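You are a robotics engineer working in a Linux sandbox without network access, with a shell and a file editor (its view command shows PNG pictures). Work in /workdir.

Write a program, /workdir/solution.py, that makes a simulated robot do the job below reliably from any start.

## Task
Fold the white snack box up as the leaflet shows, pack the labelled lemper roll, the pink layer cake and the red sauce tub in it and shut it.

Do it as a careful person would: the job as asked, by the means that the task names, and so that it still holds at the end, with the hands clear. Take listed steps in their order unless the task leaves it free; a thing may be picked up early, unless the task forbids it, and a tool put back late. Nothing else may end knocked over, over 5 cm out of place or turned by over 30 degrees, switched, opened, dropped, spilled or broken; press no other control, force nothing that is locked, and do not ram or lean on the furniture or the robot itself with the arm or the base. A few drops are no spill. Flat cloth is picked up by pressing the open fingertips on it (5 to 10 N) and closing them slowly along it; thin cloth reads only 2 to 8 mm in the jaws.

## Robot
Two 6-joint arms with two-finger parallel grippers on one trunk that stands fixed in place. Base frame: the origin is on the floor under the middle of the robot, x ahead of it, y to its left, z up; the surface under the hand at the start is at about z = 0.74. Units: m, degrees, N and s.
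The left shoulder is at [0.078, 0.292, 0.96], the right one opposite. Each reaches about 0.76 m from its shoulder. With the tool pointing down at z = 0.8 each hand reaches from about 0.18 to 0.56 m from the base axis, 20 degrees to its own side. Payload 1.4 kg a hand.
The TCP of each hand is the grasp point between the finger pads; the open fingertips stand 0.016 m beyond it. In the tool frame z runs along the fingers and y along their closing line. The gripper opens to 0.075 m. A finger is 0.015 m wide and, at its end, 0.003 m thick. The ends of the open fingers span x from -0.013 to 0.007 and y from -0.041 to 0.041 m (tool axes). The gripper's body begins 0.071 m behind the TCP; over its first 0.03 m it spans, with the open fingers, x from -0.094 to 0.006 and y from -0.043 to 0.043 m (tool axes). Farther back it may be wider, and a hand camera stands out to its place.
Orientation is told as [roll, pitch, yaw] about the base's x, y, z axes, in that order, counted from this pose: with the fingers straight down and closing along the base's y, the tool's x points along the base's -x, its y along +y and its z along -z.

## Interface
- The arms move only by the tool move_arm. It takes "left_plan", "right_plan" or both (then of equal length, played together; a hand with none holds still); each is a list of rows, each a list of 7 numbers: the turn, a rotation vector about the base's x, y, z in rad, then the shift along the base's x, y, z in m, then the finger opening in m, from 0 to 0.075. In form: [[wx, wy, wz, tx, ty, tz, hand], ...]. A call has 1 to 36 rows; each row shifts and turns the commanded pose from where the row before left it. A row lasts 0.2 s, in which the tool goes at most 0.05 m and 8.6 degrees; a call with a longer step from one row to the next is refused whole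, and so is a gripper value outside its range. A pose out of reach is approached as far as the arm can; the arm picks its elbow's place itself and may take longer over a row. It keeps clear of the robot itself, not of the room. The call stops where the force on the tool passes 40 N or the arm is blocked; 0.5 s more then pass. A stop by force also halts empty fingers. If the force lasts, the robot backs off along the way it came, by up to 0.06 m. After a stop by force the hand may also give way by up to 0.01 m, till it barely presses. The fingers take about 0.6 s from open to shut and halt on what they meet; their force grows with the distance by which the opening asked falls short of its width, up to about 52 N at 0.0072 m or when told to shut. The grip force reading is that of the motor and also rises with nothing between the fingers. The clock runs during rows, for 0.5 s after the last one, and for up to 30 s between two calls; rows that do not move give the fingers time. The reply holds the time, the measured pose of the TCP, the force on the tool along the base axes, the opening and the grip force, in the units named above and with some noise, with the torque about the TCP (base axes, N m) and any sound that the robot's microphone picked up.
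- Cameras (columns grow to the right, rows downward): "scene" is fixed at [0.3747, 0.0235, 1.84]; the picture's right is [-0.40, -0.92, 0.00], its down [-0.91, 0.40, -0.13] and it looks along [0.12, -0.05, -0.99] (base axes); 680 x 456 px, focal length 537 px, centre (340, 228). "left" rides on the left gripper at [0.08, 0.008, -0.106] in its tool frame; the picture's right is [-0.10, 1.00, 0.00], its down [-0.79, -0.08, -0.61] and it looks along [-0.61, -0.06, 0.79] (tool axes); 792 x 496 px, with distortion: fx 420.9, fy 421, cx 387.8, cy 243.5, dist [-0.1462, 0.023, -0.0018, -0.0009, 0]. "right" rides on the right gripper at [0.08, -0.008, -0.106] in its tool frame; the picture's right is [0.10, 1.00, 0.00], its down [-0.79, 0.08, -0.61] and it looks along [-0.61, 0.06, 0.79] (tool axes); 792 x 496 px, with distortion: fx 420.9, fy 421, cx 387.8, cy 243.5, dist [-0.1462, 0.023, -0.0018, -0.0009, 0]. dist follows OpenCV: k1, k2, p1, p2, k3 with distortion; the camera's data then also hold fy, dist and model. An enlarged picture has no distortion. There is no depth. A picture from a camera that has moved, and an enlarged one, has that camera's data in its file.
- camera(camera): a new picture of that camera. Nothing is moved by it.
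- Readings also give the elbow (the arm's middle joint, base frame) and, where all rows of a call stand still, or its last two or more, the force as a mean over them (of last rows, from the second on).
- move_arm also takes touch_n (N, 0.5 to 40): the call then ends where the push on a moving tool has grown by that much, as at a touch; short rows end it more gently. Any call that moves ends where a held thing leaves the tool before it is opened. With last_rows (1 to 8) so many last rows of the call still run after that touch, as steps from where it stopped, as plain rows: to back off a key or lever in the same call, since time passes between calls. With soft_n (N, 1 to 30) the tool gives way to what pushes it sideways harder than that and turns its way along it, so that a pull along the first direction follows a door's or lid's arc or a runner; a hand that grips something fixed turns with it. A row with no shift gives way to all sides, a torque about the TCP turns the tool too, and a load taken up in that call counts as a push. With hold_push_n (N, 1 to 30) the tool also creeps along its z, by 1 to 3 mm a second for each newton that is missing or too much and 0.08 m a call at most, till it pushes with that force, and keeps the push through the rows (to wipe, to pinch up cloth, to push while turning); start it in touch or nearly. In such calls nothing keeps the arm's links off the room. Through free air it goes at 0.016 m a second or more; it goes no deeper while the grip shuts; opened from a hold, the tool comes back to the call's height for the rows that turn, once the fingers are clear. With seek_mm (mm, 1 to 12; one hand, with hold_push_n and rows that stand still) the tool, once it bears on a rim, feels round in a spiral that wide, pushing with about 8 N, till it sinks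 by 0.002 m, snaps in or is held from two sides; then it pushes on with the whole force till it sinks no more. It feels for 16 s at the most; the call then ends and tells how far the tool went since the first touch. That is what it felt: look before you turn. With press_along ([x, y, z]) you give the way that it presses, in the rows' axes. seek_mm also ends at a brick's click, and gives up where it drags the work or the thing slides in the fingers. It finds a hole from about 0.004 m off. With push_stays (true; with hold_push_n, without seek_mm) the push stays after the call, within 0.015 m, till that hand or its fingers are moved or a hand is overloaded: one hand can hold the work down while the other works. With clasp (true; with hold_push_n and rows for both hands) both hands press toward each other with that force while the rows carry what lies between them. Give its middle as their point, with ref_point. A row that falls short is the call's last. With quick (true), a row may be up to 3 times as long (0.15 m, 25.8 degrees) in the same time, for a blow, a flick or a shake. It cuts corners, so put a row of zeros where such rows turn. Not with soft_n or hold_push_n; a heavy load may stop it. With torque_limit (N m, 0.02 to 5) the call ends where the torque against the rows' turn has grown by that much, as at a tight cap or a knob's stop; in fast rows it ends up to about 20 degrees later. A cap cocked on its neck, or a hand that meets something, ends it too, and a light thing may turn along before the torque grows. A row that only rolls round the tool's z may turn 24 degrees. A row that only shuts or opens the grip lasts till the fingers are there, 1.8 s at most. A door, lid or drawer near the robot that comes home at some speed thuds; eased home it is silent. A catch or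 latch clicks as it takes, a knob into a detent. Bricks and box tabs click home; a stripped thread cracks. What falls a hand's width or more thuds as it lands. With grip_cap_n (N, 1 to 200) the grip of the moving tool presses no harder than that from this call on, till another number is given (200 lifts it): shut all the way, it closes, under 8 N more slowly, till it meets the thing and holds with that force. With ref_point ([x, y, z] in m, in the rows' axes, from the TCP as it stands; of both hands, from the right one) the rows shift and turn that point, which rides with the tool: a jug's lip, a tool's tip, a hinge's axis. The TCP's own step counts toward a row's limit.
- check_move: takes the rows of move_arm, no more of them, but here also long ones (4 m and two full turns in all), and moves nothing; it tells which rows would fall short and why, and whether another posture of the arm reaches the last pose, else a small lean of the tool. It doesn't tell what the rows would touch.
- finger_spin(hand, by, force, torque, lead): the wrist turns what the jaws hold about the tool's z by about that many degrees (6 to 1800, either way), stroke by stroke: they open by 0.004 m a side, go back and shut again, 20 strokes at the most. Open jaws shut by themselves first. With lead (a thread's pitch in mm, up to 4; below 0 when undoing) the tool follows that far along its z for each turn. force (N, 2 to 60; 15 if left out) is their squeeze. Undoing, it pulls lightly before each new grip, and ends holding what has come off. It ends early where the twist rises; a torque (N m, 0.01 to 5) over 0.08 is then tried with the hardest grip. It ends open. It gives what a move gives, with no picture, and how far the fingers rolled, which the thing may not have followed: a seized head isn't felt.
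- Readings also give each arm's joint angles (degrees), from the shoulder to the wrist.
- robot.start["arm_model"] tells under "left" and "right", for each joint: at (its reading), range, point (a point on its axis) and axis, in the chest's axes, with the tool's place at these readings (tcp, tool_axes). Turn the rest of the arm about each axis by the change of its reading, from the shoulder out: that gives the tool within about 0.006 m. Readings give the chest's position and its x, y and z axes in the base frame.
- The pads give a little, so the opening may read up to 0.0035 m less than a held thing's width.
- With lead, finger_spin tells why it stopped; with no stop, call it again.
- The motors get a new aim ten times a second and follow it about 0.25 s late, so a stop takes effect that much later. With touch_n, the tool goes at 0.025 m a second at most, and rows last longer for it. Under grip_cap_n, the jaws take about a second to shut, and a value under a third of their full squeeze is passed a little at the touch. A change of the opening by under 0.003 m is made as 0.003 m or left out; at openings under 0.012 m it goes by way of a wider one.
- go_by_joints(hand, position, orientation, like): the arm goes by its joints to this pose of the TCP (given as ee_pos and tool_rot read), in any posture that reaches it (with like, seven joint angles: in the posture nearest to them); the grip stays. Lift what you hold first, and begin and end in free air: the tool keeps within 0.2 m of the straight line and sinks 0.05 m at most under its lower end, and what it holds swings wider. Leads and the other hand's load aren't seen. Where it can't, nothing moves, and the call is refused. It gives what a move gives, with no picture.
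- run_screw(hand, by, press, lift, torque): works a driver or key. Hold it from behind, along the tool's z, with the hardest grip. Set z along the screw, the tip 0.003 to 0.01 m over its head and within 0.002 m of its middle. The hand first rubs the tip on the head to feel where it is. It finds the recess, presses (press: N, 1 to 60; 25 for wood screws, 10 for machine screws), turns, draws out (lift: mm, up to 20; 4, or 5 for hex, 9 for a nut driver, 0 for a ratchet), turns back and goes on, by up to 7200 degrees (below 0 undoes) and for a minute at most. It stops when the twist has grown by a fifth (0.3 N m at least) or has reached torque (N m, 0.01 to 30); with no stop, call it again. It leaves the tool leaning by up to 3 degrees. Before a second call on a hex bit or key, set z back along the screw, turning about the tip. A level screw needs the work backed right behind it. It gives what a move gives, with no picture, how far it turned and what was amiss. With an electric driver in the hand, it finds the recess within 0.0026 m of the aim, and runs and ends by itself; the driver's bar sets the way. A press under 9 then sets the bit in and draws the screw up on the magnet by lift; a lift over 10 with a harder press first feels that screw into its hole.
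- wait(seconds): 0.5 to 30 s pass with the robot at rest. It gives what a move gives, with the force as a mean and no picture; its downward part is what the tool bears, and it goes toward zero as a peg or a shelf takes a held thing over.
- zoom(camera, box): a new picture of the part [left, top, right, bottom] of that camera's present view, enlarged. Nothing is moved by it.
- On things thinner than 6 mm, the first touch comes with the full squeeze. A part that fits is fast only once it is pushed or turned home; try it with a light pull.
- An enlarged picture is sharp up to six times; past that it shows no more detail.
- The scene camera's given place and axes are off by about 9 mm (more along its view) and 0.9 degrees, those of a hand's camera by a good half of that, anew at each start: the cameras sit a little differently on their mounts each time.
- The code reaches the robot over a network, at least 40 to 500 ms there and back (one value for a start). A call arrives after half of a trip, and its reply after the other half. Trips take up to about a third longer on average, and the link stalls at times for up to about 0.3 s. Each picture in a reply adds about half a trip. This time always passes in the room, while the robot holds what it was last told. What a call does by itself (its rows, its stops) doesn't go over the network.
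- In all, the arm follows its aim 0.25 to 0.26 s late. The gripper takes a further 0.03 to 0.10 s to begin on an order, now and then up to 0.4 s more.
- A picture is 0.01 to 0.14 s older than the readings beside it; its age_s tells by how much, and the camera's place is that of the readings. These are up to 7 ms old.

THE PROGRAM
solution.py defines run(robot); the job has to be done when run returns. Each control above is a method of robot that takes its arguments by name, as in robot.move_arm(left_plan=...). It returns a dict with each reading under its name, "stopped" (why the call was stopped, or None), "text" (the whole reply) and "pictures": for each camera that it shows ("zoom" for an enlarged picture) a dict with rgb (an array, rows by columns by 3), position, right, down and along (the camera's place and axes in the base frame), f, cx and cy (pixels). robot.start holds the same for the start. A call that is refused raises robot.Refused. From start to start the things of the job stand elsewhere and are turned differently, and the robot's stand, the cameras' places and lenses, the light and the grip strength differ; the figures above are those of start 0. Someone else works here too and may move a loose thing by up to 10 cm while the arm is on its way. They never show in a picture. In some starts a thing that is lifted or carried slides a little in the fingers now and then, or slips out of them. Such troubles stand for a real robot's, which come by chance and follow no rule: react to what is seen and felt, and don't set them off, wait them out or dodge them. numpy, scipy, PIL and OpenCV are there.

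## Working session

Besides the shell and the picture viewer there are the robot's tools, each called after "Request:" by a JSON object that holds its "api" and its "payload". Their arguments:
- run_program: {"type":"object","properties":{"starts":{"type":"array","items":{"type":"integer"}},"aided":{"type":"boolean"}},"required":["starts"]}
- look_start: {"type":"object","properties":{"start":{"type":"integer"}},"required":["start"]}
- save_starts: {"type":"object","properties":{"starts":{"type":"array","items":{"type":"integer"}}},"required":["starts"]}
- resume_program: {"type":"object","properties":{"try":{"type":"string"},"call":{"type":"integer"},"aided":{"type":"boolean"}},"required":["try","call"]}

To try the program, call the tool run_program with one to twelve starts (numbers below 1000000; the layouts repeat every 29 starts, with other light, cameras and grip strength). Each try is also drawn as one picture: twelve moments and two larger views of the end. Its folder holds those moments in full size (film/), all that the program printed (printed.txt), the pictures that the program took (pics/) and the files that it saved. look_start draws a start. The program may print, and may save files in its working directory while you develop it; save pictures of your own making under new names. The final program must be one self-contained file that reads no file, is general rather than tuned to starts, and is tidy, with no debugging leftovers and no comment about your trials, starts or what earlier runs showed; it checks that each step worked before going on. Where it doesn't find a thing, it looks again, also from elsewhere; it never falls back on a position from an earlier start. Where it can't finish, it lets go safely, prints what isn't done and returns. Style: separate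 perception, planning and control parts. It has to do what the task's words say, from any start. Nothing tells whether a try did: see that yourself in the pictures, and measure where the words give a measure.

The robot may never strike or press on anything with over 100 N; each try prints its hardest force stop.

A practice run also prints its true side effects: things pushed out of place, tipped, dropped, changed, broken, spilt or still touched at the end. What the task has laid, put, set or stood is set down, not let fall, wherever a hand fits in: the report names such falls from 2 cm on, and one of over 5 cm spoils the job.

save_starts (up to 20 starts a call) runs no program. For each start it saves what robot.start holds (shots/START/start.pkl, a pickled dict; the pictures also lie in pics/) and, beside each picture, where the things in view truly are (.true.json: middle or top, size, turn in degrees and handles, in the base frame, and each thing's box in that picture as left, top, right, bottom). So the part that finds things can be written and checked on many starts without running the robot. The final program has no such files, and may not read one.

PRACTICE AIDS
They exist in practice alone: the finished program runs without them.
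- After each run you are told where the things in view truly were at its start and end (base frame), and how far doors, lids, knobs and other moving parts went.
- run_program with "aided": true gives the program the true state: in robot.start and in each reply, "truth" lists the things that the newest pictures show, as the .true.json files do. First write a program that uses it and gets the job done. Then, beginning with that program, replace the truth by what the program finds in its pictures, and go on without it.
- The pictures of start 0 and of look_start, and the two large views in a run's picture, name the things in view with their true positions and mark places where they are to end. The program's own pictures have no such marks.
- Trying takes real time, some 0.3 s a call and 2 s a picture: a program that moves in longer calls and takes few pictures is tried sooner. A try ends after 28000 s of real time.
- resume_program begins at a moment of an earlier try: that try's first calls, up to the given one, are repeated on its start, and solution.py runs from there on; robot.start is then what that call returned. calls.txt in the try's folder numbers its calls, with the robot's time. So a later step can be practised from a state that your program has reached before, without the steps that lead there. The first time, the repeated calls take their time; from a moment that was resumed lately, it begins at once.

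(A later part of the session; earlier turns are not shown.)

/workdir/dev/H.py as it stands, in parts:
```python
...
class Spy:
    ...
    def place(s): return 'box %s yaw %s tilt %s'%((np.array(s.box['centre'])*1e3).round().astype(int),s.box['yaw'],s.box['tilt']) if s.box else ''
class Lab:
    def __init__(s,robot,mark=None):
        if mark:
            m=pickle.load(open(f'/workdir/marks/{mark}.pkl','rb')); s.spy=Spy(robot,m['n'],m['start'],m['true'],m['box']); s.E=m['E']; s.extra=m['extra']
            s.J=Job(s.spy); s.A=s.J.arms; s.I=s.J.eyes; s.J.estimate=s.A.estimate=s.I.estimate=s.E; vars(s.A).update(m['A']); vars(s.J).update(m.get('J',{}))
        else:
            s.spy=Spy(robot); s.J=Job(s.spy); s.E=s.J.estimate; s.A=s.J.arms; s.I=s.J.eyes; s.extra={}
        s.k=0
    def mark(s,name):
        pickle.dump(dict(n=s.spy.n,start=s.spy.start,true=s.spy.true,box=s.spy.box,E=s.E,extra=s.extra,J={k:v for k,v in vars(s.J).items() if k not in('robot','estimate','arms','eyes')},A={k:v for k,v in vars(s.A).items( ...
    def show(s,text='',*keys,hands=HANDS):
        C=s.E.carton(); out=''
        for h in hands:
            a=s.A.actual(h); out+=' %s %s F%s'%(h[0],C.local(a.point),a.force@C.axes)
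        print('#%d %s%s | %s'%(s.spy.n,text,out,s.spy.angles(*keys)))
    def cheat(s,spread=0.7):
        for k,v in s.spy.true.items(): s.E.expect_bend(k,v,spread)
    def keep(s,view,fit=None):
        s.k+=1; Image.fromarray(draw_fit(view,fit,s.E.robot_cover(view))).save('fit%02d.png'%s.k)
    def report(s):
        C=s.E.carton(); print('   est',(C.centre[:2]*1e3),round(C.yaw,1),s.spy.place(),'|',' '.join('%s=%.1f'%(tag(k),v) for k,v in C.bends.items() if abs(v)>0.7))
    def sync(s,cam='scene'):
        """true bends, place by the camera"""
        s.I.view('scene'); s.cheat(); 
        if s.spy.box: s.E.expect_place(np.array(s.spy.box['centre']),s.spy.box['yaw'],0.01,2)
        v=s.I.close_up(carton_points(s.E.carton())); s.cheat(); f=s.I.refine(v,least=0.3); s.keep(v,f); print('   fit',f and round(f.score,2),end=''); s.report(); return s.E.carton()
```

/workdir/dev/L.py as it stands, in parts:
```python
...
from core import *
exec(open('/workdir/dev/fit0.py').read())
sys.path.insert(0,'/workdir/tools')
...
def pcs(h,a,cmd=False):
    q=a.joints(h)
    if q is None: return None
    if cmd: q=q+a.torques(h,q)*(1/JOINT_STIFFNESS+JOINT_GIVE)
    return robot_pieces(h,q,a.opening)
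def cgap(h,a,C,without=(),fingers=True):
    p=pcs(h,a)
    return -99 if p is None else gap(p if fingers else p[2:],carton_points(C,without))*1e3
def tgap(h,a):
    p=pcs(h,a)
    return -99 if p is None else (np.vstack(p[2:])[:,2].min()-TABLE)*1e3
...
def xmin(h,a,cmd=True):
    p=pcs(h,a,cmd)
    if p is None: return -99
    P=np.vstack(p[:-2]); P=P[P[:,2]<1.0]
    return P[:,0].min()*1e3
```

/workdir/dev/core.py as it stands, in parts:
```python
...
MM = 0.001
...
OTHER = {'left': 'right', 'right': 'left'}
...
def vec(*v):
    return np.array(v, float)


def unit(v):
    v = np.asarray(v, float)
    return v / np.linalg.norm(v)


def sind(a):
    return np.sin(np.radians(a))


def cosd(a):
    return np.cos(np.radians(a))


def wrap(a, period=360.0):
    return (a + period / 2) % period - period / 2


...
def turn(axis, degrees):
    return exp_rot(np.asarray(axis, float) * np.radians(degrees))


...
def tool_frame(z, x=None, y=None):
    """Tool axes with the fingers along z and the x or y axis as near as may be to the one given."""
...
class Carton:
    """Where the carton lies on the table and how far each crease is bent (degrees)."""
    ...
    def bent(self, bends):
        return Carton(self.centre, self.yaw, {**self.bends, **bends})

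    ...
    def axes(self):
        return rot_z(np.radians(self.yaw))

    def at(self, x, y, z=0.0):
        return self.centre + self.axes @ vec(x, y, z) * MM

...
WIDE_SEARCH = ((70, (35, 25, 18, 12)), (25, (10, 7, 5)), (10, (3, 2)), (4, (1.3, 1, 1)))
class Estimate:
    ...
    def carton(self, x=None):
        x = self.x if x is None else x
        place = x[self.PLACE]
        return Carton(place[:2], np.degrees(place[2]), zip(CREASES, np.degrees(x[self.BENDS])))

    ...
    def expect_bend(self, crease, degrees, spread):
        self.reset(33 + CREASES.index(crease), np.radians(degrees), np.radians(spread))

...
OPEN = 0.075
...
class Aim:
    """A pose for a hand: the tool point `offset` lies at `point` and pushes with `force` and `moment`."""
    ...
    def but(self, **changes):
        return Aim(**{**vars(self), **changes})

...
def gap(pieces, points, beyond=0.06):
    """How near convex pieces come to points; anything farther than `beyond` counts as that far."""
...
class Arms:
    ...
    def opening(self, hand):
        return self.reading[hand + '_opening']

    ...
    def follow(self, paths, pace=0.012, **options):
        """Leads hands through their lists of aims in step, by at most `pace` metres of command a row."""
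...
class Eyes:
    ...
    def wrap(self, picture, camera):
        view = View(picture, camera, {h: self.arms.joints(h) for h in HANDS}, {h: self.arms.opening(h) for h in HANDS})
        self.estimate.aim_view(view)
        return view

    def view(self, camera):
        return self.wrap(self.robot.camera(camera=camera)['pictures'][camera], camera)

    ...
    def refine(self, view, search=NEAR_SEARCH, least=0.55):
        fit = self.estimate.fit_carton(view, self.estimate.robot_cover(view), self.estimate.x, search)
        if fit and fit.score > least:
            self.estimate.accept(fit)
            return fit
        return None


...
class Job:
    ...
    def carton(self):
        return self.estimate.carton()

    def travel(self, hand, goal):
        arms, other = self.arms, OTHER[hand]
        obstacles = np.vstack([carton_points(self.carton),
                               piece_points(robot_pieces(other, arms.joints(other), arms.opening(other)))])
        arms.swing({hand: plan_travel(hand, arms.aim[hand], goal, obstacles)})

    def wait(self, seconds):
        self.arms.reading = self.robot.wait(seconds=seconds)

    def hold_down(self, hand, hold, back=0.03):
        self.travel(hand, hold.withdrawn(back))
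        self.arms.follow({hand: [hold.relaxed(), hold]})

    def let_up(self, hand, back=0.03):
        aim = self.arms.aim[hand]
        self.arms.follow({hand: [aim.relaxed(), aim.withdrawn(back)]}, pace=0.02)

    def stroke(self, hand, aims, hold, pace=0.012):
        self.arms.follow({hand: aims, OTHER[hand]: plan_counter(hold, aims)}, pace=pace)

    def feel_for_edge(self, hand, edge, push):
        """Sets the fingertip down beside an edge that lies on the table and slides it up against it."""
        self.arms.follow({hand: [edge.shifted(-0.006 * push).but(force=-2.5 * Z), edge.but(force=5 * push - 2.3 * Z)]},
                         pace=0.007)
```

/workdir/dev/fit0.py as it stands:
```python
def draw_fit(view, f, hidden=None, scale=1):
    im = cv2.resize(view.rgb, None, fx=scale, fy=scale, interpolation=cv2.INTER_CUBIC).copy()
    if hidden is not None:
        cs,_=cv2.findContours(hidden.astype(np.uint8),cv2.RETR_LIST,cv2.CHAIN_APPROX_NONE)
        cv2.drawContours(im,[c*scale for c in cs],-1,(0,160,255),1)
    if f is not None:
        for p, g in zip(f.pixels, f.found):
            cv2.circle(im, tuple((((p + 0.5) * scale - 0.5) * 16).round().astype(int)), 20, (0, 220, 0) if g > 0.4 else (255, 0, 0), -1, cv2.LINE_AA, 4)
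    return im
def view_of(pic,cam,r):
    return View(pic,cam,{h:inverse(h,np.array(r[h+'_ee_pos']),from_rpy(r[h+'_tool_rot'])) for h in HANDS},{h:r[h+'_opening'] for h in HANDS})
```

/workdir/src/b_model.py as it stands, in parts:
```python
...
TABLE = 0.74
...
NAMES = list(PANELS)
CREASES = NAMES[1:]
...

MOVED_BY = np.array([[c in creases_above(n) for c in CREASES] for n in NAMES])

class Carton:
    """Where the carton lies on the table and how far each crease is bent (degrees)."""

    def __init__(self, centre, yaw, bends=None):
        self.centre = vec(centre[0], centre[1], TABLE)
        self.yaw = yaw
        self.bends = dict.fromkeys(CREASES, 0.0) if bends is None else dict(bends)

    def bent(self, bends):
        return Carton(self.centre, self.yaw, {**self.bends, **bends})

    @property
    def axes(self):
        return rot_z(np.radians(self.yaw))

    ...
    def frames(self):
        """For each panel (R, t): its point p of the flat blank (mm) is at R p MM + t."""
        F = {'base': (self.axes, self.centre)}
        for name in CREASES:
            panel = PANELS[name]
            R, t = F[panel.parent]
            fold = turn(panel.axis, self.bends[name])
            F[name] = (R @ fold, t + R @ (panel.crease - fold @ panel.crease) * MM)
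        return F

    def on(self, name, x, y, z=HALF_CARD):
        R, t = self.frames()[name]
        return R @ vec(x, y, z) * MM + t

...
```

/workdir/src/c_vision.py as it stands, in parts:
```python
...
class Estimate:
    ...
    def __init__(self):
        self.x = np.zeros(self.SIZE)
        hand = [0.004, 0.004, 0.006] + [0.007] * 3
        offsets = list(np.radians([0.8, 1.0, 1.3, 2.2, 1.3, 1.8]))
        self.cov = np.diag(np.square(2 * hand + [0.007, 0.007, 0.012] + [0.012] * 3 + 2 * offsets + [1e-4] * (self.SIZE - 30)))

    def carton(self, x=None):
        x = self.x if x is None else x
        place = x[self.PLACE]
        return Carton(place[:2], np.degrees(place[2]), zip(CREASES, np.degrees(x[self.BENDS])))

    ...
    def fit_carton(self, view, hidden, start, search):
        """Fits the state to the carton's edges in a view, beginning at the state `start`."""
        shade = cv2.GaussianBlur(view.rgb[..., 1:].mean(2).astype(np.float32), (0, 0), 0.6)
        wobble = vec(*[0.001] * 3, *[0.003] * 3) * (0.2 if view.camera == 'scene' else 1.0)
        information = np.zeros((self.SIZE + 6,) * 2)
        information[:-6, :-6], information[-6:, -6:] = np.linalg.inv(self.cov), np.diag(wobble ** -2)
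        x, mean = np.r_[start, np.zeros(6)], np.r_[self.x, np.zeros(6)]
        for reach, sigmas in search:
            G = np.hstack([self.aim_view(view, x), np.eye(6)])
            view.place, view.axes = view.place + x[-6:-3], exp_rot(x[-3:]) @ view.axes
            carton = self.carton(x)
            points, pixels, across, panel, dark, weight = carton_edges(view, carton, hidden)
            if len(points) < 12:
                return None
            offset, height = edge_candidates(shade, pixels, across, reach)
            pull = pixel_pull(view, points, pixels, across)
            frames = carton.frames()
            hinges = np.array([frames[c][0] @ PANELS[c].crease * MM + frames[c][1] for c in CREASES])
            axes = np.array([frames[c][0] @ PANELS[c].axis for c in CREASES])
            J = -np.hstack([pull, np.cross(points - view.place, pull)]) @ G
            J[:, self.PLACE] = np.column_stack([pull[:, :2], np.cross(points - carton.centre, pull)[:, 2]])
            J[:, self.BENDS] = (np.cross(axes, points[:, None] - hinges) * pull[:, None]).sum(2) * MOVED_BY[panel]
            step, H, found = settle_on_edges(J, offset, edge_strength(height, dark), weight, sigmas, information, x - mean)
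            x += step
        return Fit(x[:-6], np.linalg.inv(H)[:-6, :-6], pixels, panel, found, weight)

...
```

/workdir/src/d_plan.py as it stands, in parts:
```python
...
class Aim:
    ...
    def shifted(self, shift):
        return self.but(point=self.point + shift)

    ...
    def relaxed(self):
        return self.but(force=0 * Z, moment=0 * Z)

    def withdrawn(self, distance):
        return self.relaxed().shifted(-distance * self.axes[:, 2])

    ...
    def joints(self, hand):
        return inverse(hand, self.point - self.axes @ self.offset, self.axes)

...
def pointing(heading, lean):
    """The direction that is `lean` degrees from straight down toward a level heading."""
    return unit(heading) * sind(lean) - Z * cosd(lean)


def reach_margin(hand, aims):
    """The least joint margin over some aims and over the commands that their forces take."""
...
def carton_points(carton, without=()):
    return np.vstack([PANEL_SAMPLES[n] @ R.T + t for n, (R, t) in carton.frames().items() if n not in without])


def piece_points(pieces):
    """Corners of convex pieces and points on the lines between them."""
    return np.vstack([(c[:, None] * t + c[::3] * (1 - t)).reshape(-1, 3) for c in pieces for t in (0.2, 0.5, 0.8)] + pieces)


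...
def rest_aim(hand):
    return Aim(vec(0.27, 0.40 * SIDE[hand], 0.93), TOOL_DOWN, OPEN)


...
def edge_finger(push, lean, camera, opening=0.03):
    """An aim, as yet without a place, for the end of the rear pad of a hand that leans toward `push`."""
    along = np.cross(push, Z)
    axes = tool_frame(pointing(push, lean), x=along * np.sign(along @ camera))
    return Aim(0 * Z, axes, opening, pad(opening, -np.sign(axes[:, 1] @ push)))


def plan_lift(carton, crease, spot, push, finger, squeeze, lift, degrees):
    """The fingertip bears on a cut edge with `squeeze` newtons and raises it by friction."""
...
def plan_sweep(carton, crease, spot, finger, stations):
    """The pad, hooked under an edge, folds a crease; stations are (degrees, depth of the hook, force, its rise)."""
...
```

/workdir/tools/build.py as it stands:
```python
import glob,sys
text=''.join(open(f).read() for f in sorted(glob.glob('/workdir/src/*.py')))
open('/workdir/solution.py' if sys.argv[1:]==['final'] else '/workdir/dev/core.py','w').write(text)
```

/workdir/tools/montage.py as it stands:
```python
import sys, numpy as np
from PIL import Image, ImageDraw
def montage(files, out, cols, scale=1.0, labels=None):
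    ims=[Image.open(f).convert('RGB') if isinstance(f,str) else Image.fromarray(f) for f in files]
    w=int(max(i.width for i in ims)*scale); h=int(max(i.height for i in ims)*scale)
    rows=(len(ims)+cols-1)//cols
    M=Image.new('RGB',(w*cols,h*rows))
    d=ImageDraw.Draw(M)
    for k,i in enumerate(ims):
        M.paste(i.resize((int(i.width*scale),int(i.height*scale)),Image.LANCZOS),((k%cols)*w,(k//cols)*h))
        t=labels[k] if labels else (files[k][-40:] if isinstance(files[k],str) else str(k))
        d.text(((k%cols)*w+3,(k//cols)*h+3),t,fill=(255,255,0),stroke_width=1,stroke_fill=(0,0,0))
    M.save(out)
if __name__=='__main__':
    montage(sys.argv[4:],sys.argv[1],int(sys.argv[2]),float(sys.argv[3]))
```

```bash
cd /workdir; cat >> dev/L.py <<'EOF'
def frame(C,head,lean,roll):
    """head: lean heading (deg, box frame); roll: heading (box frame) of the tool x axis"""
    d=lambda a:C.axes@vec(cosd(a),sind(a),0)
    z=pointing(d(head),lean); R=turn(np.cross(-Z,z)/max(np.linalg.norm(np.cross(-Z,z)),1e-9),lean)
    return tool_frame(z,x=R@d(roll))
def search_hold(h,C,pt,force,cartons,others,opening=0.0,leans=(0,12,24,36),without=('base',),top=6,heads=range(0,360,30),rolls=range(0,360,30)):
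    P=np.vstack([carton_points(c,without) for c in cartons]); O=np.vstack([piece_points(pcs(OTHER[h],a)) for a in others]) if others else np.zeros((0,3)); out=[]
    for lean in leans:
        for head in (heads if lean else [0]):
            for roll in rolls:
                a=Aim(C.at(*pt),frame(C,head,lean,roll),opening,force=force)
                m=reach_margin(h,[a,a.withdrawn(0.04)])
                if m<4: continue
                p=pcs(h,a); g=gap(p,P)*1e3; o=gap(p,O,0.08)*1e3; t=tgap(h,a); xm=xmin(h,a)
                out.append((min(m/12,g/15,o/50,t/20,(xm-130)/30),head,lean,roll,round(m),round(g),round(o),round(t),round(xm)))
    out.sort(key=lambda r:(-min(r[0],1),r[2],-r[0]))
    for r in out[:top]: print('  score %.2f head %d lean %d roll %d | margin %d card %d arm %d table %d xmin %d'%r)
    return out
EOF
cat > /tmp/t1.py <<'EOF'
import sys; sys.path.insert(0,'/workdir/dev')
from L import *
C=Carton((0.467,-0.004),155,None).bent({'front':82}); ex,ey=C.axes[:,0],C.axes[:,1]
push=unit(vec(0.34,-0.94,0)); spot=(-105,232.9)
finger=edge_finger(C.axes@push,15,ex)
aims=plan_lift(C,'back',spot,push,finger,8,2.4,(0,13,28,44))
print([round(reach_margin('right',[a])) for a in aims])
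for pt in ((0,20,3),(40,25,3),(-30,25,3)):
    print(pt); search_hold('left',C,pt,-20*Z,[C.bent({'back':t}) for t in (0,20,44)],aims)
EOF
python3 /tmp/t1.py
```

```text
[45, 38, 30, 21]
(0, 20, 3)
  score 1.17 head 0 lean 0 roll 90 | margin 19 card 24 arm 59 table 77 xmin 362
  score 1.60 head 120 lean 12 roll 0 | margin 20 card 27 arm 80 table 70 xmin 328
  score 1.60 head 150 lean 12 roll 0 | margin 32 card 32 arm 80 table 71 xmin 308
  score 1.60 head 180 lean 12 roll 30 | margin 39 card 25 arm 80 table 71 xmin 294
  score 1.44 head 120 lean 12 roll 330 | margin 22 card 24 arm 72 table 71 xmin 351
  score 1.31 head 150 lean 12 roll 240 | margin 16 card 26 arm 66 table 71 xmin 288
(40, 25, 3)
  score 1.50 head 0 lean 0 roll 30 | margin 20 card 23 arm 80 table 77 xmin 297
  score 1.47 head 0 lean 0 roll 60 | margin 26 card 22 arm 80 table 77 xmin 299
  score 1.45 head 0 lean 0 roll 90 | margin 17 card 25 arm 80 table 77 xmin 325
  score 1.07 head 0 lean 0 roll 0 | margin 16 card 33 arm 53 table 77 xmin 301
  score 1.60 head 90 lean 12 roll 0 | margin 24 card 30 arm 80 table 71 xmin 311
  score 1.60 head 120 lean 12 roll 0 | margin 37 card 32 arm 80 table 70 xmin 289
(-30, 25, 3)
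  score 1.26 head 180 lean 12 roll 60 | margin 32 card 19 arm 80 table 70 xmin 319
  score 1.16 head 150 lean 12 roll 30 | margin 15 card 17 arm 80 table 70 xmin 330
  score 1.15 head 180 lean 12 roll 30 | margin 18 card 22 arm 58 table 71 xmin 320
  score 1.06 head 210 lean 12 roll 60 | margin 23 card 16 arm 65 table 71 xmin 320
  score 1.60 head 150 lean 24 roll 0 | margin 44 card 28 arm 80 table 62 xmin 301
  score 1.45 head 180 lean 24 roll 30 | margin 50 card 22 arm 80 table 62 xmin 276
```

```bash
cd /workdir; cat > /tmp/t1.py <<'EOF'
import sys; sys.path.insert(0,'/workdir/dev')
from L import *
C=Carton((0.467,-0.004),155,None).bent({'front':82}); ex,ey=C.axes[:,0],C.axes[:,1]
for cam in (ex,-ex):
  for x in (0,40):
    finger=edge_finger(-ey,15,cam)
    aims=plan_lift(C,'back',(x,304.5),-Y,finger,6,1.8,(0,13,28,44))
    print([round(reach_margin('right',[a])) for a in aims],[round(xmin('right',a)) for a in aims])
    for lean in (20,30,40):
        finger=edge_finger(-ey,lean,cam)
        sw=plan_sweep(C,'back',(x,304.5),finger,[(t,25,1,0) for t in (20,45,70,95,115,138)])
        print('  ',lean,[round(reach_margin('right',[a])) for a in sw],[round(xmin('right',a)) for a in sw],[round(cgap('right',a,C.bent({'back':t}),fingers=False)) for a,t in zip(sw,(20,45,70,95,115,138))])
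finger=edge_finger(-ey,30,ex)
sw=plan_sweep(C,'back',(0,304.5),finger,[(t,25,1,0) for t in (20,45,70,95,115,138)])
for pt in ((160,0,3),(185,20,3),(130,-30,3)):
    print(pt); search_hold('left',C,pt,-15*Z,[C.bent({'back':t}) for t in (20,45,70,95,115,138)],[a for a in sw if a.joints('right') is not None],without=(('outer',1),('inner',1),('rim',1)),leans=(12,24,36,45),top=4)
EOF
python3 /tmp/t1.py
```

```text
[47, 50, 44, 32] [232, 234, 242, 348]
   20 [50, 41, 28, 19, -99, -99] [227, 256, 404, 444, -99, -99] [48, 48, 49, 52, -99, -99]
   30 [46, 48, 39, 35, 32, -99] [218, 249, 404, 443, 443, -99] [48, 49, 50, 54, 60, -99]
   40 [44, 51, 50, 50, 51, 36] [210, 244, 367, 443, 437, 378] [48, 49, 51, 57, 60, 60]
[37, 41, 46, 34] [197, 199, 206, 313]
   20 [40, 43, 32, 24, 17, -99] [191, 219, 368, 408, 438, -99] [48, 48, 49, 52, 57, -99]
   30 [37, 50, 42, 39, 38, 24] [182, 213, 368, 407, 407, 348] [48, 49, 50, 54, 60, 60]
   40 [34, 45, 54, 54, 55, 47] [174, 207, 331, 407, 401, 342] [48, 49, 51, 57, 60, 60]
[-35, -34, -29, -22] [234, 251, 255, 270]
   20 [-32, -21, -9, -1, 4, -99] [237, 261, 406, 445, 475, -99] [48, 48, 49, 52, 57, -99]
   30 [-36, -23, -10, -1, 4, 7] [232, 256, 405, 444, 366, 390] [48, 49, 50, 54, 60, 60]
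   40 [-41, -25, -10, 0, 5, 8] [222, 252, 292, 444, 362, 385] [48, 49, 51, 57, 60, 60]
[-30, -28, -23, -16] [197, 217, 220, 235]
   20 [-26, -15, -3, 4, 8, 11] [201, 225, 369, 408, 439, 361] [48, 48, 49, 52, 57, 60]
   30 [-31, -17, -4, 4, 8, 11] [196, 220, 369, 408, 330, 354] [48, 49, 50, 54, 60, 60]
   40 [-36, -19, -4, 5, 9, 12] [187, 215, 256, 407, 326, 349] [48, 49, 51, 57, 60, 60]
(160, 0, 3)
  score 0.94 head 150 lean 36 roll 90 | margin 19 card 14 arm 80 table 21 xmin 173
  score 0.81 head 150 lean 36 roll 270 | margin 21 card 16 arm 80 table 46 xmin 154
  score 0.79 head 150 lean 24 roll 240 | margin 21 card 12 arm 80 table 62 xmin 154
  score 0.61 head 180 lean 24 roll 270 | margin 38 card 9 arm 71 table 62 xmin 167
(185, 20, 3)
  score 1.15 head 120 lean 36 roll 270 | margin 27 card 17 arm 80 table 37 xmin 168
  score 1.00 head 150 lean 24 roll 90 | margin 16 card 20 arm 80 table 46 xmin 160
  score 0.73 head 180 lean 12 roll 270 | margin 48 card 11 arm 80 table 71 xmin 165
  score 0.73 head 150 lean 12 roll 270 | margin 46 card 11 arm 67 table 70 xmin 171
(130, -30, 3)
  score 0.66 head 180 lean 36 roll 240 | margin 18 card 10 arm 80 table 21 xmin 151
  score 0.60 head 210 lean 45 roll 90 | margin 11 card 9 arm 80 table 31 xmin 148
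  score 0.37 head 180 lean 45 roll 270 | margin 20 card 11 arm 80 table 29 xmin 141
  score 0.35 head 150 lean 45 roll 240 | margin 13 card 5 arm 80 table 29 xmin 154
```

```bash
cd /workdir; python3 - <<'EOF'
s=open('dev/H.py').read()
s+='''
def frame(C,head,lean,roll):
    d=lambda a:C.axes@vec(cosd(a),sind(a),0)
    z=pointing(d(head),lean); R=turn(np.cross(-Z,z)/max(np.linalg.norm(np.cross(-Z,z)),1e-9),lean)
    return tool_frame(z,x=R@d(roll))
'''
open('dev/H.py','w').write(s)
EOF
cat > solution.py <<'EOF'
import sys; sys.path.insert(0,'/workdir/dev')
from H import *
def run(robot):
    L=Lab(robot,'carried'); A,E,I,J=L.A,L.E,L.I,L.J; L.cheat(); C=E.carton(); ex,ey=C.axes[:,0],C.axes[:,1]
    hold=Aim(C.at(0,25,3),frame(C,150,15,0),0.0,force=-20*Z)
    J.hold_down('left',hold)
    h='right'; spot=(10,304.5); K=('back','lid','flap')
    finger=edge_finger(-ey,15,ex)
    aims=plan_lift(C,'back',spot,-Y,finger,6,1.7,(0,6,13,20,28,36,44))
    J.travel(h,aims[0].relaxed().shifted(0.02*Z+0.007*ey)); v=I.view(h); f=I.refine(v); L.keep(v,f); I.view('scene'); L.report(); C=E.carton()
    aims=plan_lift(C,'back',spot,-Y,finger,6,1.7,(0,6,13,20,28,36,44))
    J.feel_for_edge(h,aims[0],-ey); L.show('edge',*K,hands=[h]); L.mark('flapedge')
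    for a in aims: J.stroke(h,[a],hold); L.show('lift',*K,hands=[h])
    J.stroke(h,[A.aim[h].relaxed().shifted(0.07*ey+0.0*Z)],hold); L.show('off',*K,hands=[h])
    J.let_up('left'); C=L.sync(); L.mark('back1')
    hold=Aim(C.at(180,10,3),frame(C,135,30,270),0.0,force=-15*Z)
    J.hold_down('left',hold)
    finger=edge_finger(-ey,33,ex); t0=C.bends['back']
    sw=plan_sweep(C,'back',(40,304.5),finger,[(t,25,0.7+t/200,0) for t in (t0,45,60,75,90,105,120,130,140)])
    J.travel(h,sw[0].relaxed().shifted(0.02*ey))
    for a in sw: J.stroke(h,[a],hold,pace=0.02); L.show('sweep',*K,hands=[h])
    J.wait(12); L.show('held',*K,hands=[h]); L.mark('back2held')
    for a in sw[::-1][1:6]: J.stroke(h,[a.relaxed()],hold,pace=0.03); L.show('back',*K,hands=[h])
    J.let_up(h,0.05); J.travel(h,rest_aim(h)); J.let_up('left'); J.travel('left',rest_aim('left')); L.sync(); L.mark('back2')
EOF
python3 tools/build.py
```

```text
(no output)
```

Request:
{"api": "resume_program", "payload": {"try": "runs/031_start28", "call": 111, "aided": true}}

```text
start 28: the program crashed; ended at 395 s after 20 calls; force stops 1, the hardest at 40 N; side effects: sb box right inner is still touched; picture: runs/032_start28/film.png
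truly, at the start (base frame, m): white snack box middle [0.458, -0.008, 0.741], turned 179.0 degrees; labelled lemper roll middle [0.538, 0.311, 0.757], turned -80.0 degrees; white snack box inside top [0.458, -0.012, 0.743], turned 179.0 degrees; pink layer cake middle [0.326, 0.187, 0.751], turned 53.0 degrees; red sauce tub middle [0.518, -0.384, 0.753], turned -85.0 degrees; white snack box right lid wing middle [0.343, -0.192, 0.741], turned to 0.0 degrees (shut 90.0, open 0.0); white snack box right back ear middle [0.334, -0.097, 0.741], turned to 0.0 degrees (shut 90.0, open 0.0); white snack box lid middle [0.454, -0.194, 0.741], turned to -0.0 degrees (shut 90.0, open 0.0); white snack box back wall middle [0.456, -0.102, 0.741], turned to -0.0 degrees (shut 90.0, open 0.0); white snack box tuck flap middle [0.452, -0.283, 0.741], turned to -0.0 degrees (shut 90.0, open 0.0); white snack box right front ear middle [0.338, 0.088, 0.741], turned to -0.0 degrees (shut 90.0, open 0.0); white snack box right outer wall middle [0.327, -0.005, 0.741], turned to 0.0 degrees (shut 90.0, open 0.0); white snack box right wall top middle [0.292, -0.004, 0.741], turned to 0.0 degrees (shut 90.0, open 0.0); white snack box right inner wall middle [0.256, -0.003, 0.741], turned to 0.0 degrees (shut 90.0, open 0.0); white snack box left lid wing middle [0.565, -0.197, 0.741], turned to 0.0 degrees (shut 90.0, open 0.0); white snack box front wall middle [0.461, 0.086, 0.741], turned to 0.0 degrees (shut 90.0, open 0.0)
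truly, at the end (base frame, m): white snack box middle [0.47, -0.006, 0.742], turned 155.0 degrees; labelled lemper roll middle [0.538, 0.311, 0.757], turned -80.0 degrees; white snack box inside top [0.468, -0.01, 0.743], turned 155.0 degrees; pink layer cake middle [0.326, 0.187, 0.751], turned 53.0 degrees; red sauce tub middle [0.518, -0.384, 0.753], turned -85.0 degrees; white snack box right inner wall middle [0.287, 0.08, 0.742], turned to 0.2 degrees (shut 90.0, open 0.0); white snack box right wall top middle [0.319, 0.065, 0.742], turned to -0.2 degrees (shut 90.0, open 0.0); white snack box tuck flap middle [0.353, -0.255, 0.754], turned to 0.5 degrees (shut 90.0, open 0.0); white snack box right outer wall middle [0.351, 0.049, 0.742], turned to -0.0 degrees (shut 90.0, open 0.0); white snack box right front ear middle [0.387, 0.106, 0.772], turned to -1.0 degrees (shut 90.0, open 0.0); white snack box right back ear middle [0.319, -0.038, 0.742], turned to 0.1 degrees (shut 90.0, open 0.0); white snack box lid middle [0.39, -0.175, 0.747], turned to 4.9 degrees (shut 90.0, open 0.0); white snack box right lid wing middle [0.289, -0.128, 0.747], turned to 0.1 degrees (shut 90.0, open 0.0); white snack box left lid wing middle [0.491, -0.223, 0.747], turned to -0.0 degrees (shut 90.0, open 0.0); white snack box front wall middle [0.498, 0.054, 0.773], turned to 81.7 degrees (shut 90.0, open 0.0); white snack box back wall middle [0.43, -0.091, 0.742], turned to -0.1 degrees (shut 90.0, open 0.0)
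truly, parts that move: white snack box right lid wing turns from 90 (shut) to 0 (open) degrees: 0 at the start, 0 to 0.1 on the way, 0.1 at the end; white snack box right back ear turns from 90 (shut) to 0 (open) degrees: 0 at the start, 0 to 0.1 on the way, 0.1 at the end; white snack box lid turns from 90 (shut) to 0 (open) degrees: -0 at the start, -0 to 18.7 on the way, 4.9 at the end; white snack box back wall turns from 90 (shut) to 0 (open) degrees: -0 at the start, -0.1 to 12.7 on the way, -0.1 at the end; white snack box tuck flap turns from 90 (shut) to 0 (open) degrees: -0 at the start, -0 to 6.1 on the way, 0.5 at the end; white snack box right front ear turns from 90 (shut) to 0 (open) degrees: -0 at the start, -1 to -0 on the way, -1 at the end; white snack box right outer wall turns from 90 (shut) to 0 (open) degrees: 0 at the start, 0 to 0.1 on the way, -0 at the end; white snack box right wall top turns from 90 (shut) to 0 (open) degrees: 0 at the start, -0.2 to 0 on the way, -0.2 at the end
   est [469.   0.] 155.5 box [467  -4 741] yaw 155.0 tilt 0 | front=81.7 fe+=-1.0 fe-=-1.1
#117 edge r [  9.3 304.9   0.2] F[ 0.2 -5.  -2.5] | back=0.0 lid=0.0 flap=-0.0
MARK flapedge 117
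#118 lift r [  9.4 305.    0.1] F[ 0.2 -6.1 -0.2] | back=0.0 lid=0.0 flap=-0.0
#119 lift r [  9.9 304.1  23.5] F[ 0.1 -5.7  1.7] | back=2.8 lid=3.6 flap=0.5
#120 lift r [  9.6 298.9  53.4] F[ 0.1 -5.9  1.3] | back=6.5 lid=7.7 flap=2.5
#121 lift r [  9.7 289.4  81. ] F[ 0.  -5.5  1.3] | back=9.7 lid=12.2 flap=4.6
#122 lift r [  9.7 274.1 111. ] F[-0.  -4.9  1.2] | back=12.7 lid=18.7 flap=6.1
#123 lift r [  7.7 239.2 143.2] F[-0.2 -1.3  1.1] | back=-0.0 lid=5.4 flap=0.5
#124 lift r [  4.3 213.1 170.1] F[0.2 0.  0.3] | back=-0.0 lid=5.4 flap=0.5?
#125 off r [  9.6 306.3 168.5] F[0.  0.3 0.6] | back=-0.0 lid=5.4 flap=0.5?
   fit 0.87   est [468.8  -0.3] 155.4 box [467  -4 741] yaw 155.0 tilt 0 | front=81.7 lid=5.5 fe+=-1.0 fe-=-1.0
MARK back1 128
  NOTE 131 stops so far: 1, the hardest at 40 N
  NOTE 131 stopped in row 6 (right hand): the force on the tool passed its limit at 40 N (the readings are from after the stop); the commanded pose is now the measured one
Traceback (most recent call last):
  File "solution.py", line 20, in run
    J.travel(h,sw[0].relaxed().shifted(0.02*ey))
    ~~~~~~~~^^^^^^^^^^^^^^^^^^^^^^^^^^^^^^^^^^^^
  File "/workdir/dev/core.py", line 999, in travel
    arms.swing({hand: plan_travel(hand, arms.aim[hand], goal, obstacles)})
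    ~~~~~~~~~~^^^^^^^^^^^^^^^^^^^^^^^^^^^^^^^^^^^^^^^^^^^^^^^^^^^^^^^^^^^^
  File "/workdir/dev/core.py", line 915, in swing
    self.play({hand: way[1:] for hand, way in steps.items()})
    ~~~~~~~~~^^^^^^^^^^^^^^^^^^^^^^^^^^^^^^^^^^^^^^^^^^^^^^^^
  File "/workdir/dev/core.py", line 936, in play
    raise Setback('the arm was held up: %s' % (self.reading['stopped'] or 'out of reach'))
core.Setback: the arm was held up: stopped in row 6 (right hand): the force on the tool passed its limit at 40 N (the readings are from after the stop); the commanded pose is now the measured one
```

```bash
cd /workdir; cat runs/031_start28/printed.txt | head -5
python3 - <<'EOF'
s=open('/workdir/src/b_model.py').read()
s=s.replace('''    """Where the carton lies on the table and how far each crease is bent (degrees)."""

    def __init__(self, centre, yaw, bends=None):
        self.centre = vec(centre[0], centre[1], TABLE)
        self.yaw = yaw
''','''    """Where the carton lies, how far each crease is bent (degrees) and which panel is flat on the table."""

    def __init__(self, centre, yaw, bends=None, flat='base'):
        self.centre = vec(centre[0], centre[1], TABLE)
        self.yaw, self.flat = yaw, flat
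''').replace('''        return Carton(self.centre, self.yaw, {**self.bends, **bends})
''','''        return Carton(self.centre, self.yaw, {**self.bends, **bends}, self.flat)

    def lying_on(self, flat):
        return Carton(self.centre, self.yaw, self.bends, flat)
''').replace('''(panel.crease - fold @ panel.crease) * MM)
        return F
''','''(panel.crease - fold @ panel.crease) * MM)
        tip, origin = self.axes @ F[self.flat][0].T, F[self.flat][1]
        return {name: (tip @ R, self.centre + tip @ (t - origin)) for name, (R, t) in F.items()}
''')
open('/workdir/src/b_model.py','w').write(s)
s=open('/workdir/src/c_vision.py').read()
s=s.replace('''        self.x = np.zeros(self.SIZE)
''','''        self.x, self.flat = np.zeros(self.SIZE), 'base'
''').replace("zip(CREASES, np.degrees(x[self.BENDS])))","zip(CREASES, np.degrees(x[self.BENDS])), self.flat)")
s=s.replace('''            J[:, self.BENDS] = (np.cross(axes, points[:, None] - hinges) * pull[:, None]).sum(2) * MOVED_BY[panel]
''','''            moved = MOVED_BY[panel] - MOVED_BY[NAMES.index(self.flat)]
            J[:, self.BENDS] = (np.cross(axes, points[:, None] - hinges) * pull[:, None]).sum(2) * moved
''')
open('/workdir/src/c_vision.py','w').write(s)
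s=open('/workdir/src/b_model.py').read()
s=s.replace("for c in CREASES] for n in NAMES])","for c in CREASES] for n in NAMES], float)")
open('/workdir/src/b_model.py','w').write(s)
s=open('/workdir/dev/H.py').read()
s=s.replace("s.E=m['E']; s.extra","s.E=m['E']; vars(s.E).setdefault('flat','base'); s.extra")
open('/workdir/dev/H.py','w').write(s)
EOF
cat > /tmp/t1.py <<'EOF'
import sys; sys.path.insert(0,'/workdir/dev')
from L import *
for c,yaw in (((0.458,-0.008),179),((0.44,0.0),165),((0.44,0.02),180),((0.44,0.0),150)):
    C=Carton(c,yaw); ex,ey=C.axes[:,0],C.axes[:,1]; print(c,yaw)
    hold=Aim(C.at(25,90,3),tool_frame(pointing(-ey,20),y=ex*-1),OPEN,force=-16*Z)
    for s in (1,-1):
        hd=hold.but(axes=tool_frame(pointing(-ey,20),y=ex*s)); print(' hold',s,round(reach_margin('right',[hd])),round(tgap('right',hd)),round(xmin('right',hd)))
    for cam in (ex,-ex):
        f=edge_finger(ey,15,cam); aims=[]
        for t in (0,15,30,42):
            D=C.lying_on('back').bent({'back':t}); R,o=D.frames()['base']
            aims.append(f.but(point=D.on('front',25,-126,0),force=R@vec(0,9,2.3)))
        print(' lift',[round(reach_margin('left',[a])) for a in aims],[round(xmin('left',a)) for a in aims])
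        aims=[]
        for tilt,b in ((45,0),(0,45),(0,70),(0,90),(0,115),(0,142)):
            D=C.lying_on('back' if tilt else 'base').bent({'back':tilt or 22,'front':b}); R,o=D.frames()['front']
            aims.append(Aim(D.on('front',30,-90),tool_frame(R@Y,x=cam),0.0,force=-3*Z))
        print(' fold',[round(reach_margin('left',[a])) for a in aims],[round(xmin('left',a)) for a in aims],[round(tgap('left',a)) for a in aims],round(cgap('left',aims[-1],D,fingers=False)))
EOF
python3 /tmp/t1.py
```

```text
#105 pinched l [ 17.1 -64.1  27. ] F[-0.1  0.3 -1.2] | front=81.6 fe+=-1.0 fe-=-1.0
0.0025 20.2
#106 carried l [-20.4 -69.3  26.2] F[-0.1  0.1 -0.7] | front=81.9 fe+=-1.0 fe-=-1.0
   fit 0.84   est [468.6  -0.5] 155.4 box [467  -4 742] yaw 155.0 tilt 0 | front=81.6 fe+=-1.0 fe-=-1.0
MARK carried 111
(0.458, -0.008) 179
 hold 1 56 68 337
 hold -1 11 53 336
 lift [49, 41, 32, 25] [330, 328, 326, 326]
 fold [45, 44, 48, 30, -99, -99] [320, 320, 320, 320, -99, -99] [135, 48, 90, 104, -99, -99] -99
 lift [-41, -40, -37, -33] [337, 340, 335, 332]
 fold [-34, -41, -34, -26, -15, -99] [328, 321, 328, 330, 331, -99] [135, 48, 90, 104, 85, -99] -99
(0.44, 0.0) 165
 hold 1 63 68 289
 hold -1 -10 53 264
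 lift [40, 33, 25, 19] [335, 332, 327, 323]
 fold [33, 41, 40, 31, 8, -99] [336, 344, 329, 316, 298, -99] [135, 48, 90, 104, 85, -99] -99
 lift [-59, -58, -55, -51] [342, 335, 327, 320]
 fold [-58, -58, -53, -43, -29, -10] [336, 345, 329, 318, 306, 294] [135, 48, 90, 104, 85, 33] 6
(0.44, 0.02) 180
 hold 1 57 68 322
 hold -1 7 53 319
 lift [53, 45, 36, 30] [312, 309, 308, 308]
 fold [45, 44, 53, 37, 5, -99] [300, 299, 300, 301, 303, -99] [135, 48, 90, 104, 85, -99] -99
 lift [-42, -41, -38, -34] [318, 323, 318, 315]
 fold [-36, -44, -35, -27, -14, -99] [307, 302, 308, 311, 314, -99] [135, 48, 90, 104, 85, -99] -99
(0.44, 0.0) 150
 hold 1 58 68 247
 hold -1 -33 53 215
 lift [21, 15, 9, 4] [365, 362, 355, 347]
 fold [2, 4, 24, 27, 20, -99] [379, 396, 365, 339, 302, -99] [135, 48, 90, 104, 85, -99] -99
 lift [-49, -50, -53, -56] [361, 354, 344, 333]
 fold [-43, -36, -53, -61, -48, -28] [368, 385, 356, 333, 307, 275] [135, 48, 90, 104, 85, 33] 18
```

```bash
cd /workdir; cat > /tmp/t1.py <<'EOF'
import sys; sys.path.insert(0,'/workdir/dev')
from L import *
for yaw in (165,180,195):
  for c in ((0.42,0.06),(0.42,0.10),(0.42,0.14),(0.44,0.14),(0.40,0.10)):
    C=Carton(c,yaw); ex,ey=C.axes[:,0],C.axes[:,1]
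    for x,side in ((30,0),(45,0),(45,20)):
        aims=[]
        for tilt,b in ((45,0),(0,45),(0,90),(0,115),(0,130),(0,143)):
            D=C.lying_on('back' if tilt else 'base').bent({'back':tilt or 22,'front':b}); R,o=D.frames()['front']
            aims.append(Aim(D.on('front',x,-90),tool_frame(R@vec(-sind(side),cosd(side),0),x=ex),0.0,force=-3*Z))
        print(yaw,c,x,side,[round(reach_margin('left',[a])) for a in aims],min(round(xmin('left',a)) for a in aims),round(tgap('left',aims[-1])),round(cgap('left',aims[-1],D,fingers=False)))
EOF
python3 /tmp/t1.py
```

```text
165 (0.42, 0.06) 30 0 [31, 38, 40, 27, 12, -10] 262 31 10
165 (0.42, 0.06) 45 0 [33, 41, 42, 29, 15, -4] 248 31 10
165 (0.42, 0.06) 45 20 [44, 42, 55, 58, 44, 34] 210 26 18
165 (0.42, 0.1) 30 0 [26, 32, 43, 33, 22, 7] 262 31 9
165 (0.42, 0.1) 45 0 [27, 35, 45, 36, 24, 10] 248 31 9
165 (0.42, 0.1) 45 20 [42, 40, 51, 58, 44, 33] 210 26 23
165 (0.42, 0.14) 30 0 [20, 26, 44, 39, 31, 18] 262 31 17
165 (0.42, 0.14) 45 0 [22, 29, 47, 42, 33, 20] 248 31 16
165 (0.42, 0.14) 45 20 [40, 40, 48, 52, 44, 33] 210 26 23
165 (0.44, 0.14) 30 0 [16, 22, 41, 37, 29, 16] 282 31 16
165 (0.44, 0.14) 45 0 [18, 25, 44, 39, 31, 19] 268 31 17
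165 (0.44, 0.14) 45 20 [40, 40, 53, 56, 45, 32] 230 26 23
165 (0.4, 0.1) 30 0 [29, 36, 45, 36, 24, 9] 242 31 11
165 (0.4, 0.1) 45 0 [31, 38, 47, 38, 26, 12] 228 31 9
165 (0.4, 0.1) 45 20 [42, 40, 46, 55, 44, 34] 191 26 23
180 (0.42, 0.06) 30 0 [44, 43, 43, 19, -4, -99] -99 -99 -99
180 (0.42, 0.06) 45 0 [44, 43, 45, 21, 0, -99] -99 -99 -99
180 (0.42, 0.06) 45 20 [39, 35, 54, 47, 27, 6] 215 26 6
180 (0.42, 0.1) 30 0 [43, 43, 45, 25, 8, -17] 281 31 5
180 (0.42, 0.1) 45 0 [43, 43, 47, 27, 10, -11] 266 31 4
180 (0.42, 0.1) 45 20 [39, 37, 49, 54, 37, 18] 216 26 10
180 (0.42, 0.14) 30 0 [41, 44, 47, 31, 16, -1] 281 31 5
180 (0.42, 0.14) 45 0 [43, 44, 49, 33, 18, 2] 266 31 5
180 (0.42, 0.14) 45 20 [41, 40, 45, 57, 45, 29] 216 26 12
180 (0.44, 0.14) 30 0 [39, 43, 44, 28, 13, -6] 301 31 6
180 (0.44, 0.14) 45 0 [41, 43, 46, 31, 16, -2] 286 31 6
180 (0.44, 0.14) 45 20 [45, 43, 49, 57, 45, 29] 236 26 16
180 (0.4, 0.1) 30 0 [43, 43, 48, 28, 11, -9] 261 31 5
180 (0.4, 0.1) 45 0 [43, 43, 49, 30, 13, -6] 246 31 5
180 (0.4, 0.1) 45 20 [34, 32, 44, 54, 37, 19] 196 26 9
195 (0.42, 0.06) 30 0 [49, 45, 45, 12, -99, -99] -99 -99 -99
195 (0.42, 0.06) 45 0 [47, 41, 47, 14, -15, -99] -99 -99 -99
195 (0.42, 0.06) 45 20 [27, 21, 55, 32, 8, -99] -99 -99 -99
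195 (0.42, 0.1) 30 0 [46, 45, 47, 19, -4, -99] -99 -99 -99
195 (0.42, 0.1) 45 0 [47, 43, 49, 21, -1, -99] -99 -99 -99
195 (0.42, 0.1) 45 20 [26, 20, 49, 40, 18, -4] 176 26 1
195 (0.42, 0.14) 30 0 [44, 43, 49, 24, 5, -20] 232 31 0
195 (0.42, 0.14) 45 0 [45, 43, 51, 26, 7, -15] 217 31 0
195 (0.42, 0.14) 45 20 [26, 22, 44, 46, 27, 7] 177 26 5
195 (0.44, 0.14) 30 0 [44, 43, 46, 21, 0, -99] -99 -99 -99
195 (0.44, 0.14) 45 0 [45, 43, 48, 23, 3, -99] -99 -99 -99
195 (0.44, 0.14) 45 20 [31, 27, 49, 45, 25, 4] 197 26 6
195 (0.4, 0.1) 30 0 [46, 42, 50, 22, 1, -99] -99 -99 -99
195 (0.4, 0.1) 45 0 [42, 38, 51, 23, 3, -23] 197 31 1
195 (0.4, 0.1) 45 20 [21, 16, 45, 41, 19, -2] 157 26 2
```

```bash
cd /workdir; cat > solution.py <<'EOF'
import sys; sys.path.insert(0,'/workdir/dev')
from H import *
def run(robot):
    L=Lab(robot,'cal28'); A,E,I,J=L.A,L.E,L.I,L.J; C=E.carton(); ex,ey=C.axes[:,0],C.axes[:,1]; K=('back','front','lid')
    hold=Aim(C.at(30,88,3),tool_frame(pointing(-ey,20),y=-ex),OPEN,force=-16*Z)
    J.hold_down('right',hold)
    h='left'; f=edge_finger(ey,15,ex)
    def lift(C):
        aims=[]
        for t in (0,7,14,22,30,38,45):
            D=C.lying_on('back').bent({'back':t}); R,o=D.frames()['base']
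            aims.append(f.but(point=D.on('front',35,-126,0),force=R@vec(0,9,np.interp(t,(0,14,30,45),(0,2.2,2.2,1.5)))))
        return aims
    J.travel(h,lift(C)[0].relaxed().shifted(0.02*Z-0.007*ey)); v=I.view(h); ft=I.refine(v); L.keep(v,ft); I.view('scene'); L.report(); C=E.carton()
    aims=lift(C)
    J.feel_for_edge(h,aims[0],ey); L.show('edge',*K,hands=[h]); L.mark('frontedge')
    for part in (aims[:3],aims[3:5],aims[5:]): J.stroke(h,part,hold); L.show('lift',*K,hands=[h])
    J.stroke(h,[A.aim[h].relaxed(),A.aim[h].relaxed().shifted(-0.07*ey-0.0*Z)],hold,pace=0.02); L.show('off',*K,hands=[h])
    L.mark('tilted'); t0=L.spy.true['back']
    def grip(D,opening,r=22,tilt=0):
        R,o=D.frames()['front']
        return Aim(D.on('front',45,-61.5-r),tool_frame(R@turn(X,-tilt)@vec(-sind(20),cosd(20),0),x=D.axes[:,0]),opening)
    D=C.lying_on('back')
    first=grip(D.bent({'back':t0}),OPEN,30,45-t0)
    A.follow({h:[first.withdrawn(0.05)]},pace=0.03); v=I.view(h); E.flat='back'; E.expect_bend('back',20,8); ft=I.refine(v,WIDE_SEARCH); L.keep(v,ft); L.report(); I.view('scene')
    A.follow({h:[first]}); L.show('around',*K,hands=[h])
    A.follow({h:[grip(D.bent({'back':45}),0.012)]}); L.show('up',*K,hands=[h])
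    A.follow({h:[A.aim[h].but(opening=0.0)]},grip_cap_n=25); L.show('pinched',*K,hands=[h]); print(A.opening(h),A.reading['left_grip_force'])
    J.let_up('right'); J.travel('right',rest_aim('right')); I.view('scene'); L.show('free',*K,hands=[h]); L.mark('frontpinched'); E.flat='base'
    G=Carton((0.44,0.02),162)
    for b,share,m in ((30,0,0.4),(45,0,0.4),(70,0.4,0.25),(90,0.8,0.25),(115,1,0.25),(132,1,0.25),(145,1,0.3)):
        D=Carton(C.centre+(G.centre-C.centre)*share,C.yaw+wrap(G.yaw-C.yaw)*share).bent({'front':b})
        a=grip(D,0.0); F=-m/0.123*Z
        A.follow({h:[a.but(force=F-1.0*Z,moment=np.cross(D.at(0,61.5)-a.point,F))]},pace=0.02); L.show('fold %d'%b,*K,hands=[h]); print(A.opening(h),L.spy.place())
    J.wait(12); L.show('held',*K,hands=[h])
    A.follow({h:[grip(D.bent({'front':b}),0.0) for b in (115,90)]},pace=0.03); L.show('upright',*K,hands=[h])
    A.follow({h:[A.aim[h].but(opening=0.04)]}); J.let_up(h,0.06); J.travel(h,rest_aim(h)); L.sync(); L.mark('frontup')
EOF
python3 tools/build.py
```

```text
(no output)
```

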